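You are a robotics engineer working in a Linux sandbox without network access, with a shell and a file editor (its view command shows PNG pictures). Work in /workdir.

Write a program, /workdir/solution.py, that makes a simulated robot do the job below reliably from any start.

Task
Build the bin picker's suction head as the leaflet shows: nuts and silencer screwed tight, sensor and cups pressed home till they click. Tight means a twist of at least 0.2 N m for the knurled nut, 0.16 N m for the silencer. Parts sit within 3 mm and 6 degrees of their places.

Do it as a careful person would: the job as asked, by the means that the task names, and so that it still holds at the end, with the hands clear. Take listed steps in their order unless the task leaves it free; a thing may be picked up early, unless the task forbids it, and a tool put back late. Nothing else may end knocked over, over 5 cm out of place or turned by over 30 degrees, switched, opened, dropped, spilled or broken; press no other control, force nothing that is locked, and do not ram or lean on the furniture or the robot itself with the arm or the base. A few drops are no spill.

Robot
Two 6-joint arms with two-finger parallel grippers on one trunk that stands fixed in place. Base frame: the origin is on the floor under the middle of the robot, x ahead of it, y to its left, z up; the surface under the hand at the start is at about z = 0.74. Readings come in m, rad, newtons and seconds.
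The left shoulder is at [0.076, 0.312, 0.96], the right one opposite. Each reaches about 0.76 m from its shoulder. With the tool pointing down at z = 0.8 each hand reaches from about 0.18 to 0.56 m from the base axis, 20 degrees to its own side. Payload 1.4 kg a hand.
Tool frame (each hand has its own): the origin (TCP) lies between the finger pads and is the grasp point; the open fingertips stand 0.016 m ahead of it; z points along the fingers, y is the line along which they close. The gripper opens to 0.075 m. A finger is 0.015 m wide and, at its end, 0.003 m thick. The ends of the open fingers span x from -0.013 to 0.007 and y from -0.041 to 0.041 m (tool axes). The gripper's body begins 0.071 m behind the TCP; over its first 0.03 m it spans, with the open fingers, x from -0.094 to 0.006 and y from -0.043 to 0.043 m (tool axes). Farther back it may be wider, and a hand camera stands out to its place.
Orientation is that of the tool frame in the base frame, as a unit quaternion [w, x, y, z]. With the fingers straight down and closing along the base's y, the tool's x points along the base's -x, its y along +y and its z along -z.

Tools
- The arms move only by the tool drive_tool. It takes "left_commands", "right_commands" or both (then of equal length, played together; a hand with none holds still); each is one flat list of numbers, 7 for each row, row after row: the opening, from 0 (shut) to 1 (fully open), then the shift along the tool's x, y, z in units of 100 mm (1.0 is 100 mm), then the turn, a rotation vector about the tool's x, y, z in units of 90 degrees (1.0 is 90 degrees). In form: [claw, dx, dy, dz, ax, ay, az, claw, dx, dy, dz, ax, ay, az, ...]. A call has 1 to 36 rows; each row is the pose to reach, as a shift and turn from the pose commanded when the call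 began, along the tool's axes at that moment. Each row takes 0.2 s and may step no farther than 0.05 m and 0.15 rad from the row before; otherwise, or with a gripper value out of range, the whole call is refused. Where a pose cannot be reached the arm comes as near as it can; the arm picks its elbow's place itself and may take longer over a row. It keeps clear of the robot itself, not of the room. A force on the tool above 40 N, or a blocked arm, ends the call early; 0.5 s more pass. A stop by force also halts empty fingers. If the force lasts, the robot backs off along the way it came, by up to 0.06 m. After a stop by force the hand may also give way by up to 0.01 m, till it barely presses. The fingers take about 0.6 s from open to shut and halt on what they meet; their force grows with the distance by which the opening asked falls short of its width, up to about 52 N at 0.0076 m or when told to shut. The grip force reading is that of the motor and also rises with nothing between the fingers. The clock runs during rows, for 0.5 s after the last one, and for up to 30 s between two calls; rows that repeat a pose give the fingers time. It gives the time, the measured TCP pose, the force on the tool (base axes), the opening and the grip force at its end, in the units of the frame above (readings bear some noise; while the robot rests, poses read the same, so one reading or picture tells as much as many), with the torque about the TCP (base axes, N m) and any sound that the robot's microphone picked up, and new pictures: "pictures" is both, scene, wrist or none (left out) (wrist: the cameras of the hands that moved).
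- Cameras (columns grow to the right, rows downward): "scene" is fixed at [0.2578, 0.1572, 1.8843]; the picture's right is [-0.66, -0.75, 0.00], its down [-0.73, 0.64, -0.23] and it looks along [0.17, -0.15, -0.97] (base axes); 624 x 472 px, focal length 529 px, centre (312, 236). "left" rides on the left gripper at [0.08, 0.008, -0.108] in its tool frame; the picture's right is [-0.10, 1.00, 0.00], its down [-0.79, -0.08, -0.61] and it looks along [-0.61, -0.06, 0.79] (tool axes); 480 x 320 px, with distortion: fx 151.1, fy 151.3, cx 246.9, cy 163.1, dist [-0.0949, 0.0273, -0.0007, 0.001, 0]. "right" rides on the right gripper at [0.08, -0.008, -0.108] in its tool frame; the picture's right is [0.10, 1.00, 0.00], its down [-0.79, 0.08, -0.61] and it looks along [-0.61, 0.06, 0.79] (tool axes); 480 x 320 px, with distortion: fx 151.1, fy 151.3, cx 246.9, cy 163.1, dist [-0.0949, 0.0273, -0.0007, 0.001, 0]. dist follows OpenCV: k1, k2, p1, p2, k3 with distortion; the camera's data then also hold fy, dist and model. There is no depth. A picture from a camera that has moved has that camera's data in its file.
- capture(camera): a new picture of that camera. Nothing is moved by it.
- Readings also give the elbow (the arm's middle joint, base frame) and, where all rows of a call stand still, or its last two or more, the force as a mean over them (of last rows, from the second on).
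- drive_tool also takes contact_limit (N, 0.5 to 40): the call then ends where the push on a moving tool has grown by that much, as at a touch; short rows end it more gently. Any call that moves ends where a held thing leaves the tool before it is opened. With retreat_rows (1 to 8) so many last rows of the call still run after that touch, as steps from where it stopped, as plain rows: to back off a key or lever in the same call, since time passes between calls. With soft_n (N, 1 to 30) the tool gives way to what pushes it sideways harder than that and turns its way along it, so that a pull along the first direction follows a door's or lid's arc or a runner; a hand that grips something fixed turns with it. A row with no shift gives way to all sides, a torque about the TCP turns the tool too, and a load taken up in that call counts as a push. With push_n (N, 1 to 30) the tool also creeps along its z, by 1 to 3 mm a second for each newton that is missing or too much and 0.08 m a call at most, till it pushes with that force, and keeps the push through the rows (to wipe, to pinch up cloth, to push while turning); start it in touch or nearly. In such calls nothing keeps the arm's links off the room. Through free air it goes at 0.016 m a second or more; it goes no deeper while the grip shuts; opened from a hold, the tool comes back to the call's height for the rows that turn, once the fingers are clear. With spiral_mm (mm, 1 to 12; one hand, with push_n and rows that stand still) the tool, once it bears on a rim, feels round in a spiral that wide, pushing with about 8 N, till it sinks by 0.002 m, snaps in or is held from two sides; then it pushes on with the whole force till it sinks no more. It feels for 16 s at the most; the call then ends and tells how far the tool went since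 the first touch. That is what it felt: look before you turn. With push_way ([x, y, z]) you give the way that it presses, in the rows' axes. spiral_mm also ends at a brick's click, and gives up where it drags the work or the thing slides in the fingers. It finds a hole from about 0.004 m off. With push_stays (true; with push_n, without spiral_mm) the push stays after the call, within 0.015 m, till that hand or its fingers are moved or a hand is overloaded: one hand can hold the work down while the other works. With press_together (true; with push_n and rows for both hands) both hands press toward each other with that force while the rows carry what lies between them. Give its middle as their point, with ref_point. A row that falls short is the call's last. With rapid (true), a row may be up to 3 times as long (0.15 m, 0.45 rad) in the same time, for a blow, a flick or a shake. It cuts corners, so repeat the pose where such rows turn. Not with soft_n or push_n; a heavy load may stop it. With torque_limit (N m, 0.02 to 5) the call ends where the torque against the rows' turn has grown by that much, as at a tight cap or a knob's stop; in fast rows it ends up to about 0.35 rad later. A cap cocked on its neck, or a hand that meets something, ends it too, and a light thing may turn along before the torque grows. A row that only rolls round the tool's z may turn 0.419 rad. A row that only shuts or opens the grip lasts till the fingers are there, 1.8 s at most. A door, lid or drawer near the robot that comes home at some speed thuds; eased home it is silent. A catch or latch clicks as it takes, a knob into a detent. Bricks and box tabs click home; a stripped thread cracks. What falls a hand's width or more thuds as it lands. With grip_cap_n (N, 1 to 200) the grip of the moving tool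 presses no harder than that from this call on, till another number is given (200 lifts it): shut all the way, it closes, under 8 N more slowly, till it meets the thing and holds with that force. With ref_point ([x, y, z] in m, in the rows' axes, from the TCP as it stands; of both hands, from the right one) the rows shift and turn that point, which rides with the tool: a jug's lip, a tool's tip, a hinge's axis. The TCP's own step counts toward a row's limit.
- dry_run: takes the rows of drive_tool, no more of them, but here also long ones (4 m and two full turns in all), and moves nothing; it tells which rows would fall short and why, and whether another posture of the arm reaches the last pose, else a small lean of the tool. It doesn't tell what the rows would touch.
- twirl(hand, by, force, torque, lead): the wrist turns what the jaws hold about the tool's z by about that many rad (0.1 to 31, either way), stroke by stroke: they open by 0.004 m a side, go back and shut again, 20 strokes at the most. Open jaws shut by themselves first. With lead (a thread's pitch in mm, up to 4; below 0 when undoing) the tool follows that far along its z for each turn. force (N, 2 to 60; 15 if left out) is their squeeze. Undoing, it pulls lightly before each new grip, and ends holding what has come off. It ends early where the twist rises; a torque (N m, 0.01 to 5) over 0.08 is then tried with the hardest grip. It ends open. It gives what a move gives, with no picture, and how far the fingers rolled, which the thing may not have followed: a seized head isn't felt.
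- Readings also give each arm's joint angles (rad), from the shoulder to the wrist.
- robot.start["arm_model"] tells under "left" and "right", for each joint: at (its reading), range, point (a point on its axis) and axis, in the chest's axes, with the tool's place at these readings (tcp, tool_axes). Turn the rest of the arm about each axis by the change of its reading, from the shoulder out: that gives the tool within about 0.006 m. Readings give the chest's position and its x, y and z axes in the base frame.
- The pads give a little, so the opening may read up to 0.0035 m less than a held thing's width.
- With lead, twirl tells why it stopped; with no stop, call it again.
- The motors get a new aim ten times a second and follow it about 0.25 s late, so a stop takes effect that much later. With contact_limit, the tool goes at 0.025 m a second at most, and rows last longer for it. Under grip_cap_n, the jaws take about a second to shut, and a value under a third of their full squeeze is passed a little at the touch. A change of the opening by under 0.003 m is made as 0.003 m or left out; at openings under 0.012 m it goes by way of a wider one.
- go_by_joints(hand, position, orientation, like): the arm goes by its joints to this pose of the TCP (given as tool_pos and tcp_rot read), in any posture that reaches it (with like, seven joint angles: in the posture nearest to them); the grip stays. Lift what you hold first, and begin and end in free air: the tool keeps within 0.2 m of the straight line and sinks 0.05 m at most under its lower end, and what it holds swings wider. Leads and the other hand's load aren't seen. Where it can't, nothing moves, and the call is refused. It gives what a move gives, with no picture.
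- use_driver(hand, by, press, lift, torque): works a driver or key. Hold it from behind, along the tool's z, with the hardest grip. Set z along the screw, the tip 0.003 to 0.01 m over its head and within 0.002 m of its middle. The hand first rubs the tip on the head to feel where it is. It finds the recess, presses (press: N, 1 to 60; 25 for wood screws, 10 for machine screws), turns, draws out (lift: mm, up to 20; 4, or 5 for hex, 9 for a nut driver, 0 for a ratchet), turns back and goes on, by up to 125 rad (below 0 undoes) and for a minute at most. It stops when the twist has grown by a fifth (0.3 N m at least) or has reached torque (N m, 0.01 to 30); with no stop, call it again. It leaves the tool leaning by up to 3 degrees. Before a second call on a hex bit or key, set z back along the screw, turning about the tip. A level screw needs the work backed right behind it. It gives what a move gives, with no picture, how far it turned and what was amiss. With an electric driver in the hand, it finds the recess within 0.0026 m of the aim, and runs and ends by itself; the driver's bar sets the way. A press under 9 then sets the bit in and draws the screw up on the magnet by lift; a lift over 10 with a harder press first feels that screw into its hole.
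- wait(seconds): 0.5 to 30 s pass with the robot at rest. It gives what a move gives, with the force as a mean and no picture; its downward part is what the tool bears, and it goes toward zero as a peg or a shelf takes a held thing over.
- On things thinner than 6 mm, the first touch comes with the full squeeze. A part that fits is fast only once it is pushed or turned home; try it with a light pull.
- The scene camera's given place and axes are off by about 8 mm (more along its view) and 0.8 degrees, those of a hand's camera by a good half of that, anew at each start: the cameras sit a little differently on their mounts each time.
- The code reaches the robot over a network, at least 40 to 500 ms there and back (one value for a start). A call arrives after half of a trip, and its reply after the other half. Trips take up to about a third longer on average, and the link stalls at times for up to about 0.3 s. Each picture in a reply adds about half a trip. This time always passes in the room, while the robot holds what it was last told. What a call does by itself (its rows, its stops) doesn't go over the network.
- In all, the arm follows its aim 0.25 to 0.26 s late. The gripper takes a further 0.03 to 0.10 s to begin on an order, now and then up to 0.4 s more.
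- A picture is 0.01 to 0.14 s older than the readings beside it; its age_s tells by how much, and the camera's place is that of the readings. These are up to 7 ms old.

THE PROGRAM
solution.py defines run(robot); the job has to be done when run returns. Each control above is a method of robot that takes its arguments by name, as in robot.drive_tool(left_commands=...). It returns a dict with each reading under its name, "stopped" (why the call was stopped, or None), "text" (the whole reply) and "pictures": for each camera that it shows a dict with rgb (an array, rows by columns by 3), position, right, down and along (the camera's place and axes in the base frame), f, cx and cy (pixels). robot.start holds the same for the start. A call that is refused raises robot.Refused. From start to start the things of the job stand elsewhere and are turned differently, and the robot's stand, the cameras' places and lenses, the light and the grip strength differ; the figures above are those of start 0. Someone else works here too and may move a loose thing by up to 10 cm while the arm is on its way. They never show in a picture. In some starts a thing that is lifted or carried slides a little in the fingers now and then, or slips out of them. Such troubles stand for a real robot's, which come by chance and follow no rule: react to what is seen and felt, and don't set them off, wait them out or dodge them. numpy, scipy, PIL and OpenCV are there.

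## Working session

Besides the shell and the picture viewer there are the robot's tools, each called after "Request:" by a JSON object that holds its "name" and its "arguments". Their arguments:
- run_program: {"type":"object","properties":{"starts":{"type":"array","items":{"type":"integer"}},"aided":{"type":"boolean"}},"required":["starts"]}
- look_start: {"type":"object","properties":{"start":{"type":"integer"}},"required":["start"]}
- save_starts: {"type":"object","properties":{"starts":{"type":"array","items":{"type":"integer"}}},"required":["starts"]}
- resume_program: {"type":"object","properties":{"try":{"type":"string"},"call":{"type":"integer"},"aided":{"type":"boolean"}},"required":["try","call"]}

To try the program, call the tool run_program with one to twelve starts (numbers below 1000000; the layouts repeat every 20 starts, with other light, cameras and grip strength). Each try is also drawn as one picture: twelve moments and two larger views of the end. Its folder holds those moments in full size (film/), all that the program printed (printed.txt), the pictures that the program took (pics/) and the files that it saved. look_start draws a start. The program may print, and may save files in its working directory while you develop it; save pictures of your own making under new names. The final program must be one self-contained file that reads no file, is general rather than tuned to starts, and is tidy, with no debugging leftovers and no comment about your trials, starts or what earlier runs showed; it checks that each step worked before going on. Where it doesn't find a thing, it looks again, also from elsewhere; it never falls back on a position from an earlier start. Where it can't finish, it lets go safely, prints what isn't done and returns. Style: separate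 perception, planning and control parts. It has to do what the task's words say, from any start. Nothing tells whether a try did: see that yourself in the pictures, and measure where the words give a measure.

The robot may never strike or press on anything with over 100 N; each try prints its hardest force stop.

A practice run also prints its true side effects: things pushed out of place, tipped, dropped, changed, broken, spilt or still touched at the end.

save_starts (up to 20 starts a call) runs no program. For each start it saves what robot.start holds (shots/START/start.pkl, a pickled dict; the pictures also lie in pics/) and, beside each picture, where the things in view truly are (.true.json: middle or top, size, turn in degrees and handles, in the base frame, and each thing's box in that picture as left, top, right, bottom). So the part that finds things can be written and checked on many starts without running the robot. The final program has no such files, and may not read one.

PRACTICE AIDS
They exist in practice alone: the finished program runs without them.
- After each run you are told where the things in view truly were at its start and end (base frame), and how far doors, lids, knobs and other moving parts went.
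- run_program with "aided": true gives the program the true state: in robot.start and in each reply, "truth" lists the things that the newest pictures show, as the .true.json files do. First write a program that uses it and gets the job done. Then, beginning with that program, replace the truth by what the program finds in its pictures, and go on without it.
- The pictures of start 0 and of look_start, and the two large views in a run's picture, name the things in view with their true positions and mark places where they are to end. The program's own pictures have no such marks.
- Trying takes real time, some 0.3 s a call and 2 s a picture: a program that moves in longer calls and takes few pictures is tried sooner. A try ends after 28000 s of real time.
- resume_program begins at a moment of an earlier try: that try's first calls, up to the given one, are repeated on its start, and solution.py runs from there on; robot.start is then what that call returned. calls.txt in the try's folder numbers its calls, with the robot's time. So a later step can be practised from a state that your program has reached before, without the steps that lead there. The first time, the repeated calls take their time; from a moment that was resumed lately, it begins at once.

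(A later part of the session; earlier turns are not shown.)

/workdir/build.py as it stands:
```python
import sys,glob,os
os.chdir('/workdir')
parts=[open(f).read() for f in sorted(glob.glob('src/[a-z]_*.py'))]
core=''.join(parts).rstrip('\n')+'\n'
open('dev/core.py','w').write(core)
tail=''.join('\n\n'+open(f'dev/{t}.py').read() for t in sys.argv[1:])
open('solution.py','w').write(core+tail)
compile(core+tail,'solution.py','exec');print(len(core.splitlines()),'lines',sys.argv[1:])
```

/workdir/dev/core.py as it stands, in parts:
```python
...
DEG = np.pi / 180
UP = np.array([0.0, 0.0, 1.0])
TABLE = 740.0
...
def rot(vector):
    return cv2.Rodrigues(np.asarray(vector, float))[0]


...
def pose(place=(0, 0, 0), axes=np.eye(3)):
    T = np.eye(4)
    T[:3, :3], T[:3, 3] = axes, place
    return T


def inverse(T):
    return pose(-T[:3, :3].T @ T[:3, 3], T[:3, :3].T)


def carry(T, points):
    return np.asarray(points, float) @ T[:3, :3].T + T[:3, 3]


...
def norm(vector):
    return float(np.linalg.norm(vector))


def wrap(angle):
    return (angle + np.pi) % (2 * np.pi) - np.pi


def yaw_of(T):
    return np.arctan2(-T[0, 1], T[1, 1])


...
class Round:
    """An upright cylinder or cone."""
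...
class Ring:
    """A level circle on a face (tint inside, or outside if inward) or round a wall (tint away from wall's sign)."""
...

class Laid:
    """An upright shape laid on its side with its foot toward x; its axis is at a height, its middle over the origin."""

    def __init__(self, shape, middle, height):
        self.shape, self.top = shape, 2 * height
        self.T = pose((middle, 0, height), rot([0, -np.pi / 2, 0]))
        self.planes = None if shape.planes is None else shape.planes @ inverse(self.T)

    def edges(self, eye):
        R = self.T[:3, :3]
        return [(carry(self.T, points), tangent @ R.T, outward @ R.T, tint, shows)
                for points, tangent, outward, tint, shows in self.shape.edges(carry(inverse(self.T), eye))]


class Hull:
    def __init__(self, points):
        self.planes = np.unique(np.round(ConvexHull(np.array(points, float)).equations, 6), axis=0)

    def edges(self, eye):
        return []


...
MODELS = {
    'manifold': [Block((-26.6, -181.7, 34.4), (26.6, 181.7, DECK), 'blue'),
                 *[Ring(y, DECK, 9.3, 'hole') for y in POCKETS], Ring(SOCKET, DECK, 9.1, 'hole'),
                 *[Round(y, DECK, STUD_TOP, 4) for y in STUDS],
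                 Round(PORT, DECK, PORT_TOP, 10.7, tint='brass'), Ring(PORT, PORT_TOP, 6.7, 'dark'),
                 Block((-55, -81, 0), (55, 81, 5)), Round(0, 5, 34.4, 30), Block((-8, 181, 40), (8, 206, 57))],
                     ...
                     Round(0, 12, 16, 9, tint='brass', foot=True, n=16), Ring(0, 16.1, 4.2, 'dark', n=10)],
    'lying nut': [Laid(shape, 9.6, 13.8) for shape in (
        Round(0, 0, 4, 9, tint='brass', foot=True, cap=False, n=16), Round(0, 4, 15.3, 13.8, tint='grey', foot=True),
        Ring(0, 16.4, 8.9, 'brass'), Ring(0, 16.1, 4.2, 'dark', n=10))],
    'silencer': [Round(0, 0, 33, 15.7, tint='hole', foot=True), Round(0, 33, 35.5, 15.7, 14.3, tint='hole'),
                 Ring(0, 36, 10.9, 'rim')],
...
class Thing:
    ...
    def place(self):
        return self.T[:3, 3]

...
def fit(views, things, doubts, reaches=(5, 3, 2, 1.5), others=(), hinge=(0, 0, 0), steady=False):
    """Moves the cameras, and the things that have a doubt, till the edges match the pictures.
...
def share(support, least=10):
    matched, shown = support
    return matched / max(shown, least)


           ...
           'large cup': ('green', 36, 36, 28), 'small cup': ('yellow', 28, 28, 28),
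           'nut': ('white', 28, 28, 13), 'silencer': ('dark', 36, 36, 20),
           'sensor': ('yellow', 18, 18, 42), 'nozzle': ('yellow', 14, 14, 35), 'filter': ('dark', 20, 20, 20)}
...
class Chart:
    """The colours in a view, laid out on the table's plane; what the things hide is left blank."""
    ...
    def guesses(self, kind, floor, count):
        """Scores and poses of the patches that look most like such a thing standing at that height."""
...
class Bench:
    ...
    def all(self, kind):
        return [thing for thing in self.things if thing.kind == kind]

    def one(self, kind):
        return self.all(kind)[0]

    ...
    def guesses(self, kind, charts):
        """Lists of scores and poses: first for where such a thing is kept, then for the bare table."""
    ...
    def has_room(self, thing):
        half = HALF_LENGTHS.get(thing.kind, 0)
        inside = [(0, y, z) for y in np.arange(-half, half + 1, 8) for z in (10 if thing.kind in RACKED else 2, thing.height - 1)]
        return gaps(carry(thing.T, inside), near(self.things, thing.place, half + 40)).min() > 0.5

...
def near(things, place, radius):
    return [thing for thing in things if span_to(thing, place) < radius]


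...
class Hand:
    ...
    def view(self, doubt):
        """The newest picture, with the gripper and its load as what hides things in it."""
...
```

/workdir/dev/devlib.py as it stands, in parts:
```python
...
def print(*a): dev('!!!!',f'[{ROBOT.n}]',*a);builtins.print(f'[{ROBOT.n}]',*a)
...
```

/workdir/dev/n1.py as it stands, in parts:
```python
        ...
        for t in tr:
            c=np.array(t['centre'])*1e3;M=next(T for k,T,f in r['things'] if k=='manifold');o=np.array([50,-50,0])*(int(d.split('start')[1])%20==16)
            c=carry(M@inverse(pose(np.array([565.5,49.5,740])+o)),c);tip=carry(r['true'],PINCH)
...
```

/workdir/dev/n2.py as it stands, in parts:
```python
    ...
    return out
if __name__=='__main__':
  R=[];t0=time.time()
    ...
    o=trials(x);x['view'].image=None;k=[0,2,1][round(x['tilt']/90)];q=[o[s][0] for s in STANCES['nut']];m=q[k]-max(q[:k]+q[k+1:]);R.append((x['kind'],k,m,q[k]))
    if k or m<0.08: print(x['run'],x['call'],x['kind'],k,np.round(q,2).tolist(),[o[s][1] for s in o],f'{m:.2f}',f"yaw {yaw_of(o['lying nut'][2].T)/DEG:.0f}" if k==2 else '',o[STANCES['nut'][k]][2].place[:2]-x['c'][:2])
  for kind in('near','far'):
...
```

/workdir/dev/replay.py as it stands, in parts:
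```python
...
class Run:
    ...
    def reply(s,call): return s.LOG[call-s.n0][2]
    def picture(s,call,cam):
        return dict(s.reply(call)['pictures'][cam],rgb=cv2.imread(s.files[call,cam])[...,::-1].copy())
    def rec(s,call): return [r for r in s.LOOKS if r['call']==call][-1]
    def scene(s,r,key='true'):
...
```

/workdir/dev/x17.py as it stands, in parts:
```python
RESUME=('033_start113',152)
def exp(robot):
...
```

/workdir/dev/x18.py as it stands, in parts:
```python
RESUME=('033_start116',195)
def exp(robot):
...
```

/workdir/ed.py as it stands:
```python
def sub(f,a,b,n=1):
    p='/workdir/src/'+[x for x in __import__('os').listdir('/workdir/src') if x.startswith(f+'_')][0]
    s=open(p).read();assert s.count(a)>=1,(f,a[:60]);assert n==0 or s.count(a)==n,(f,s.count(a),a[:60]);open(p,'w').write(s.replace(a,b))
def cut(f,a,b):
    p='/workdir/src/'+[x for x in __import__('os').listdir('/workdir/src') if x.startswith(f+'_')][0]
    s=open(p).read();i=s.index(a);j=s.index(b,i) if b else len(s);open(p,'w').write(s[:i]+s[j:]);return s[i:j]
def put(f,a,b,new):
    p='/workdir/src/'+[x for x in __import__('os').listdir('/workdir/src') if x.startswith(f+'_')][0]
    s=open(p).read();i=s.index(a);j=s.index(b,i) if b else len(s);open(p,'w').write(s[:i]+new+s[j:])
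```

View /workdir/v/c.png

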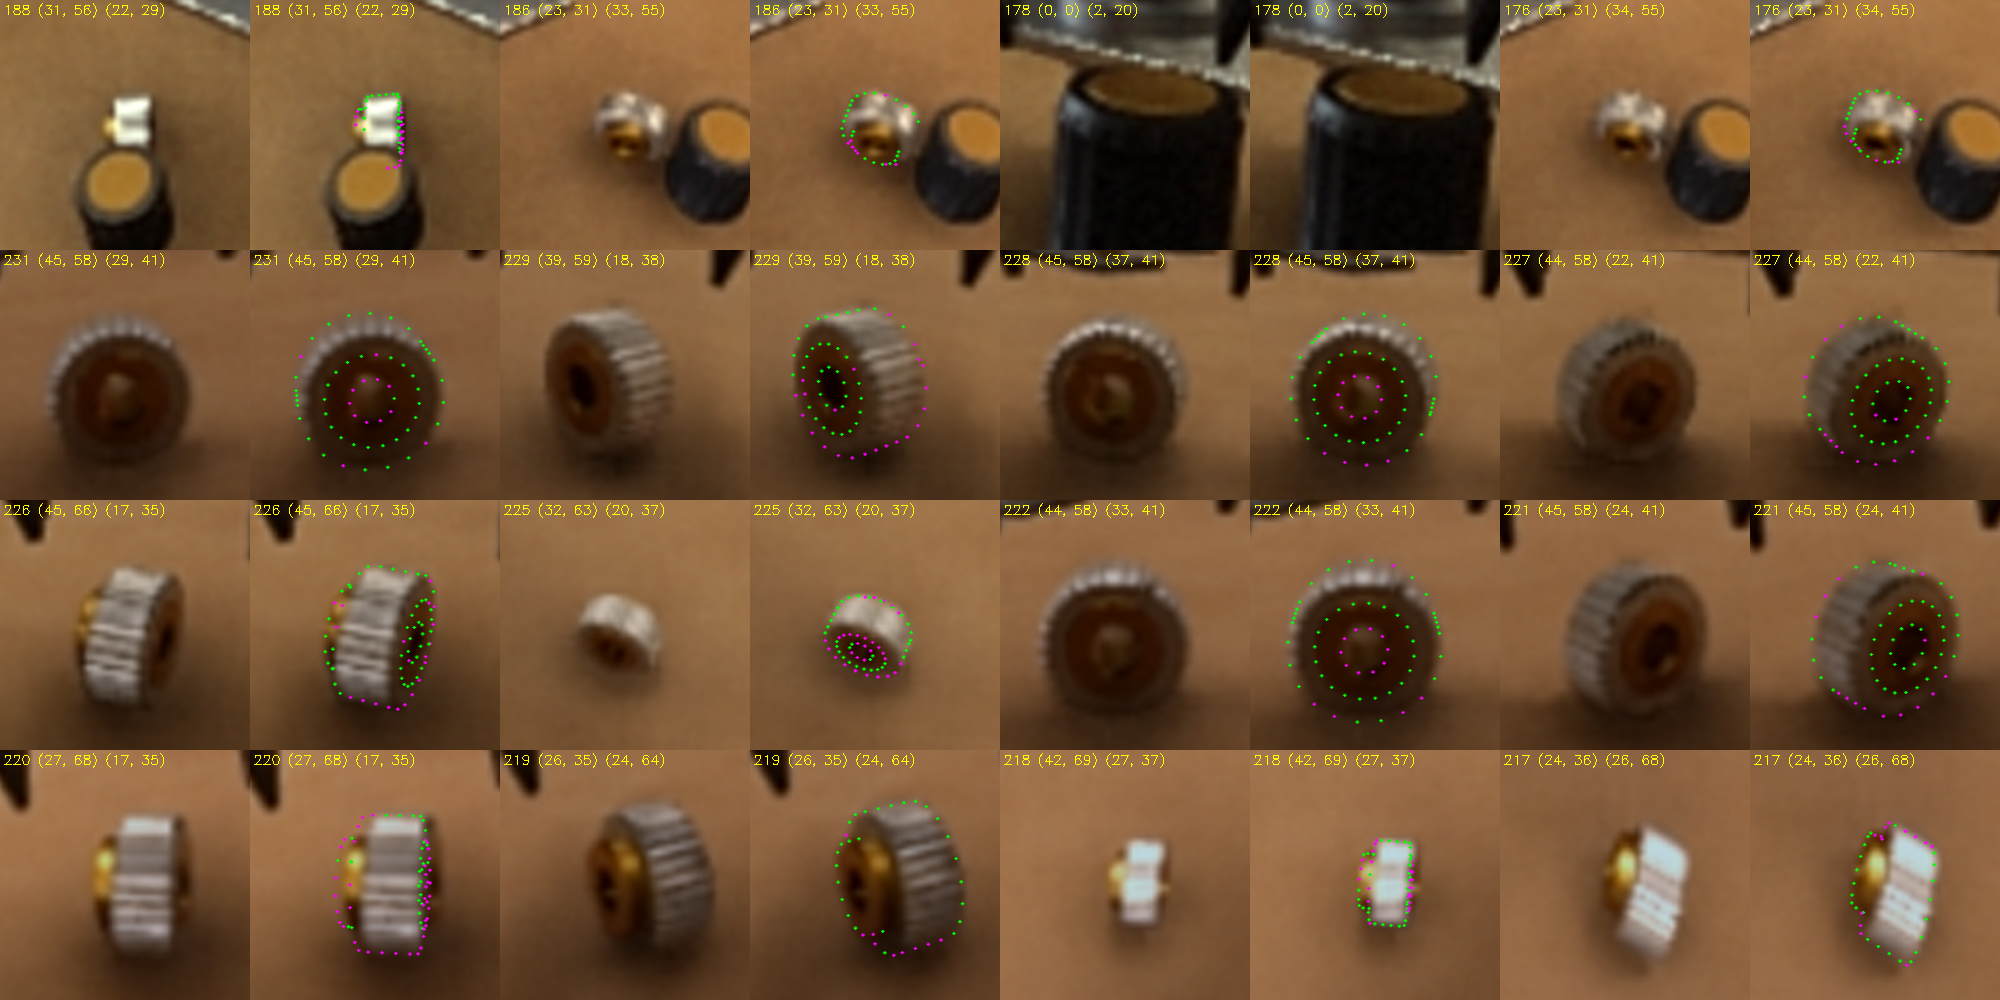

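```bash
cd /workdir/dev; export OMP_NUM_THREADS=1 OPENBLAS_NUM_THREADS=1; cat > n4.py <<'E'
from n2 import *
import core
class L(Laid):
    def __init__(s,shape,middle,way):
        s.shape,s.top=shape,27.6;s.T=pose((-way*middle,0,13.8),rot([0,way*np.pi/2,0]));s.planes=None if shape.planes is None else shape.planes@inverse(s.T)
class Face(Ring):
    def edges(s,eye):
        p,t,o,ti,sh=Ring.edges(s,eye)[0];d=eye-s.points
        return [(p,t,o,ti,d[:,2]>0.3*np.linalg.norm(d,axis=1))]
def model(R=Ring,wall=None,kn=('grey',13.8),hole=True,base=True,z=(4,15.3)):
    m=[L(Round(0,*z,kn[1],tint=kn[0],foot=True),9.6,-1),L(R(0,16.2,8.9,'brass',n=16),9.6,-1),L(Round(0,12,16,9,tint='brass',n=16),6.4,1)]
    if base: m+=[L(Ring(0,12,9,'brass',wall=-1,n=16),6.4,1)]
    if hole: m+=[L(R(0,16.1,4.2,'dark',n=8),9.6,-1),L(R(0,16.1,4.2,'dark',n=8),6.4,1)]
    if wall: m+=[L(Ring(0,z[1],13.6,wall,wall=1),9.6,-1),L(Ring(0,z[0],13.6,wall,wall=-1),9.6,-1)]
    return m
X=[x for x in D if round(x['tilt']/90)==1 and x['call']!=178]
for x in X: x['view'].image=x['view'].picture['rgb'].astype(np.float32)*np.float32(x['gain'])
def test(name,m):
    MODELS['lying nut']=m;rng=np.random.default_rng(0);out={0:[],1:[]};qs=[]
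    for x in X:
        v=x['view'];others=near([Thing(k,T) for k,T in x['others']],x['c'],200);true=35*DEG if x['run'][:3]=='038' else 123*DEG
        p=np.r_[x['c'][:2]+rng.normal(0,2.5,2)-(4,0),TABLE];r=[]
        for yaw in np.arange(0,360,30)*DEG:
            t=Thing('nut',pose(p,rot(UP*yaw)),'lying nut');s=fit([v],[t],{t:(6,6,0.8,0,0,0.2)},(6,4,2.5,1.5),others,steady=True)[t]
            r.append((s,abs(wrap(yaw_of(t.T)-true))/DEG))
        for k,f in enumerate((lambda s:share(s,35),lambda s:(s[0]-0.3*s[1])/35)):
            good=max([f(s) for s,e in r if e<20],default=-1);bad=max(f(s) for s,e in r if e>=20);out[k].append(good-bad)
            if k==0: qs.append(good)
    print(name,'q',np.round(np.percentile(qs,[0,50]),2).tolist())
    for k in out: print('   ',' '.join(f'{m:+.2f}' for m in out[k]),sum(m>0 for m in out[k]))
if __name__=='__main__':
    print([x['call'] for x in X])
    test('old',MODELS['lying nut']);test('sym',model());test('face',model(Face));test('face wall grey',model(Face,'grey'));test('face wall white',model(Face,'white'));test('nohole',model(Face,'grey',hole=False));test('z',model(Face,'grey',kn=('grey',13.6),z=(4,14.8)))
E
python3 n4.py
```

```text
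[188, 186, 176, 231, 229, 228, 227, 226, 225, 222, 221, 220, 219, 218, 217, 216]
old q [0.52, 0.7]
    -0.05 +0.09 +0.10 +0.04 +0.11 +0.15 +0.21 +0.20 -0.16 -0.05 +0.12 -0.02 +0.31 -0.05 +0.25 -0.11 10
    +0.05 -0.05 -0.05 +0.28 +0.20 +0.40 +0.50 +0.51 -0.01 +0.17 +0.37 +0.08 +0.28 +0.24 +0.13 +0.08 13
sym q [0.46, 0.72]
    -0.06 +0.08 +0.25 +0.07 +0.10 +0.16 +0.23 +0.11 -0.04 +0.08 +0.15 -0.12 +0.27 -0.05 +0.15 +0.06 12
    -0.02 +0.12 +0.29 +0.07 +0.12 +0.22 +0.33 +0.28 -0.02 +0.10 +0.23 -0.13 +0.37 +0.02 +0.18 +0.05 13
face q [0.51, 0.73]
    -0.29 +0.08 +0.25 +0.07 +0.10 +0.16 +0.23 -0.01 -0.05 +0.08 +0.15 -0.02 +0.27 +0.02 +0.17 +0.06 12
    -0.23 +0.12 +0.29 +0.07 +0.12 +0.22 +0.33 +0.09 -0.02 +0.10 +0.23 -0.06 +0.40 -0.04 +0.23 +0.05 12
face wall grey q [0.53, 0.7]
    -0.16 +0.06 +0.19 +0.05 +0.04 +0.11 +0.13 +0.00 +0.01 +0.08 +0.17 +0.02 +0.22 -0.03 +0.13 +0.06 14
    -0.26 +0.08 +0.29 +0.05 +0.10 +0.19 +0.19 -0.04 +0.08 +0.13 +0.35 -0.00 +0.35 -0.13 +0.25 +0.08 12
face wall white q [0.59, 0.69]
    -0.12 +0.07 +0.12 +0.01 +0.12 +0.11 +0.12 +0.04 +0.03 +0.06 +0.11 +0.03 +0.26 -0.04 +0.17 +0.06 14
    -0.27 +0.09 +0.18 +0.01 +0.23 +0.21 +0.19 -0.01 +0.10 +0.10 +0.18 +0.01 +0.44 -0.13 +0.31 +0.08 13
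nohole q [0.53, 0.69]
    -0.16 -0.07 +0.10 +0.11 +0.01 +0.09 +0.07 +0.00 +0.02 +0.11 +0.03 +0.02 +0.14 -0.03 +0.13 +0.06 13
    -0.26 -0.07 +0.18 +0.14 +0.04 +0.11 +0.08 -0.04 +0.09 +0.16 +0.01 -0.00 +0.17 -0.13 +0.25 +0.09 11
z q [0.53, 0.71]
    -0.15 +0.09 +0.20 +0.10 +0.10 +0.15 +0.12 +0.06 -0.10 +0.07 +0.14 +0.00 +0.27 -0.05 +0.22 +0.07 12
    -0.27 +0.11 +0.32 +0.17 +0.20 +0.25 +0.17 +0.06 -0.14 +0.10 +0.30 -0.03 +0.45 -0.16 +0.41 +0.11 12
```

```bash
cd /workdir; python3 - <<'E'
from ed import *
put('b','class Laid:','class Hull:','''class Laid:
    """An upright shape laid on its side, with its top toward x (way 1) or away from it (way -1).

    Its axis lies at the height, and what was at the level middle lies over the origin.
    """

    def __init__(self, shape, way, middle, height):
        self.shape, self.top = shape, 2 * height
        self.T = pose((-way * middle, 0, height), rot([0, way * np.pi / 2, 0]))
        self.planes = None if shape.planes is None else shape.planes @ inverse(self.T)

    def edges(self, eye):
        R = self.T[:3, :3]
        return [(carry(self.T, points), tangent @ R.T, outward @ R.T, tint, shows)
                for points, tangent, outward, tint, shows in self.shape.edges(carry(inverse(self.T), eye))]


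''')
put('b',"    'lying nut': [Laid(","    'silencer': [Round","""    'lying nut': [*[Laid(shape, -1, 9.6, 13.8) for shape in (Round(0, 4, 15.3, 13.7, tint='grey', foot=True),
                                                             Ring(0, 16.2, 8.9, 'brass', n=16), Ring(0, 16.1, 4.2, 'dark', n=8))],
                  *[Laid(shape, 1, 6.4, 13.8) for shape in (Round(0, 12, 16, 9, tint='brass', n=16),
                                                            Ring(0, 12, 9, 'brass', wall=-1, n=16), Ring(0, 16.1, 4.2, 'dark', n=8))]],
""")
sub('c',"'nut': ('white', 28, 28, 13), 'silencer'","'nut': ('white', 28, 28, 13), 'lying nut': ('white', 18, 18, 22), 'silencer'")
E
python3 build.py devlib; cd dev; export OMP_NUM_THREADS=1 OPENBLAS_NUM_THREADS=1; cat > n5.py <<'E'
# chart guesses and lying fits: true and false
from replay import *
import time
def lie(p,views,others):
    best=(-1,)
    for yaw in np.arange(0,360,45)*DEG:
        t=Thing('nut',pose(p,rot(UP*yaw)),'lying nut');s=fit(views,[t],{t:(6,6,0.8,0,0,0.3)},(6,4,2.5,1.5),others,steady=True)[t]
        best=max(best,(share(s,35),s,t),key=lambda a:a[0])
    return best
def go(run,calls):
    run=Run(run)
    for c in calls:
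        try: r=run.rec(c)
        except IndexError: continue
        b,h,l=run.scene(r);v=h.view((0,)*6);tr=[t for t in run.reply(c)['truth'] if 'nut' in t['name'] and t['tilt']==90]
        M=b.one('manifold').T;o=np.array([50,-50,0])*(int(run.d.split('start')[1])%20==16)
        cs=[carry(M@inverse(pose(np.array([565.5,49.5,740])+o)),np.array(t['centre'])*1e3) for t in tr]
        b.things=[t for t in b.things if t.kind!='nut' or all(norm(t.place[:2]-x[:2])>30 for x in cs)]
        ch=Chart(v,[t for t in b.things if t.kind in('manifold','gasket','plate')]);out=[]
        for st in('nut','lying nut'):
            for sc,T in ch.guesses(st,TABLE,8):
                true=any(norm(T[:2,3]-x[:2])<20 for x in cs)
                if b.has_room(Thing('nut',T)) or true:
                    q=lie(T[:3,3],[v],near(b.things,T[:3,3],200))
                    if true or q[0]>0.42: out.append(f"{'TRUE' if true else 'f'}{st[0]}{T[:2,3].astype(int).tolist()} {sc:.2f}/{q[0]:.2f}{q[1]}")
        print(run.d[-12:],c,len(cs),*out)
go('038_start116',[217,218,224,225]);go('026_start8',range(174,204))
for r in('033_start113','033_start116','033_start112','033_start117','032_start100','032_start101','033_start5'):
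    R=Run(r);go(r,[x['call'] for x in R.LOOKS if x['width']>70 and x['call']>7][:4])
E
python3 n5.py
```

```text
1741 lines ['devlib']
038_start116 217 1 TRUEn[349, 46] 0.33/0.55(28, 51) TRUEl[346, 44] 0.66/0.55(28, 51)
038_start116 218 1 TRUEn[343, 39] 0.35/0.75(39, 52) TRUEl[344, 44] 0.70/0.73(38, 52) TRUEl[333, 55] 0.39/0.52(24, 46)
038_start116 224 1 TRUEn[340, 53] 0.36/0.62(37, 60) fn[604, 110] 0.21/0.43(15, 33) fn[624, 256] 0.15/0.52(26, 50) fn[606, -276] 0.12/0.49(24, 49) fn[569, 64] 0.12/0.46(23, 50) TRUEl[345, 49] 0.64/0.66(33, 50) fl[586, 96] 0.33/0.47(17, 36)
038_start116 225 1 TRUEn[344, 52] 0.38/0.62(33, 53) fn[497, 435] 0.25/0.45(19, 42) TRUEl[346, 49] 0.73/0.62(33, 53) fl[496, 409] 0.46/0.57(28, 49) fl[676, 496] 0.40/0.58(30, 52)
s/026_start8 175 1 TRUEn[452, -19] 0.36/0.77(34, 44) TRUEl[451, -17] 0.70/0.77(34, 44)
s/026_start8 176 1 TRUEn[449, -13] 0.35/0.84(38, 45) fn[704, 155] 0.33/0.55(26, 47) TRUEl[448, -16] 0.67/0.84(38, 45)
s/026_start8 178 1 fn[645, 379] 0.27/0.55(22, 40) fl[579, 438] 0.38/0.47(22, 47)
s/026_start8 180 1 fn[688, 169] 0.35/0.50(20, 40) fl[701, 181] 0.41/0.46(16, 35)
s/026_start8 181 1
s/026_start8 182 1 fn[688, 169] 0.30/0.50(20, 40)
s/026_start8 184 1 fl[521, 98] 0.51/0.55(23, 42)
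s/026_start8 186 1 fn[704, 155] 0.40/0.54(20, 37) TRUEn[446, -13] 0.35/0.77(34, 44) TRUEl[448, -16] 0.66/0.80(35, 44)
s/026_start8 188 1 TRUEn[454, -14] 0.31/0.76(34, 45) fn[695, -89] 0.29/0.45(21, 47) fn[698, -146] 0.28/0.43(19, 44) TRUEl[448, -13] 0.84/0.75(33, 44)
s/026_start8 190 1 TRUEn[449, -19] 0.36/0.86(43, 50) TRUEl[448, -19] 0.60/0.86(42, 49)
s/026_start8 192 1 TRUEn[458, -8] 0.31/0.74(32, 43) fn[696, 160] 0.28/0.42(17, 40) TRUEl[448, -10] 0.69/0.74(32, 43) fl[664, 369] 0.41/0.45(18, 40)
s/026_start8 194 1 TRUEn[448, -20] 0.38/0.74(37, 50) TRUEl[450, -17] 0.68/0.74(37, 50) fl[522, -20] 0.54/0.46(26, 57)
s/026_start8 196 1 TRUEn[450, -10] 0.35/0.62(29, 47) fn[644, 337] 0.30/0.49(17, 35) fn[447, 377] 0.27/0.43(22, 51) TRUEl[447, -12] 0.76/0.56(30, 54)
s/026_start8 198 1 TRUEn[456, -30] 0.23/0.14(5, 13) TRUEl[453, -18] 0.37/0.77(27, 30)
s/026_start8 200 1 TRUEn[458, -15] 0.26/0.77(33, 43) TRUEl[450, -11] 0.82/0.74(29, 39)
s/026_start8 202 1
033_start113 159 0 fn[476, 71] 0.42/0.43(23, 54)
033_start116 94 0 fn[446, 43] 0.54/0.53(28, 53) fn[603, -258] 0.17/0.56(29, 52) fn[535, 216] 0.12/0.65(33, 51) fl[440, 53] 0.29/0.47(27, 58)
033_start116 1160 0 fl[710, 317] 0.57/0.47(20, 43)
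033_start116 1161 0 fn[533, 214] 0.15/0.44(24, 55)
033_start116 1162 0 fn[656, -85] 0.23/0.51(22, 43) fn[714, 171] 0.17/0.48(24, 50) fl[716, 180] 0.36/0.46(23, 50) fl[655, -104] 0.30/0.49(17, 31) fl[710, 166] 0.27/0.46(22, 48) fl[578, -106] 0.22/0.43(15, 35)
033_start112 191 0 fn[380, 56] 0.86/0.49(25, 51) fn[445, -618] 0.30/0.46(25, 54)
033_start117 171 0 fn[486, 35] 0.60/0.64(34, 53) fl[471, 41] 0.38/0.43(23, 54)
032_start100 179 0 fn[454, 201] 0.54/0.48(24, 50)
032_start101 75 0 fn[445, 181] 0.62/0.45(24, 53)
s/033_start5 9 0 fn[610, 208] 0.85/0.45(23, 51) fl[608, 205] 0.46/0.47(24, 51)
s/033_start5 26 0
s/033_start5 27 0 fn[605, 131] 0.25/0.45(20, 44)
```

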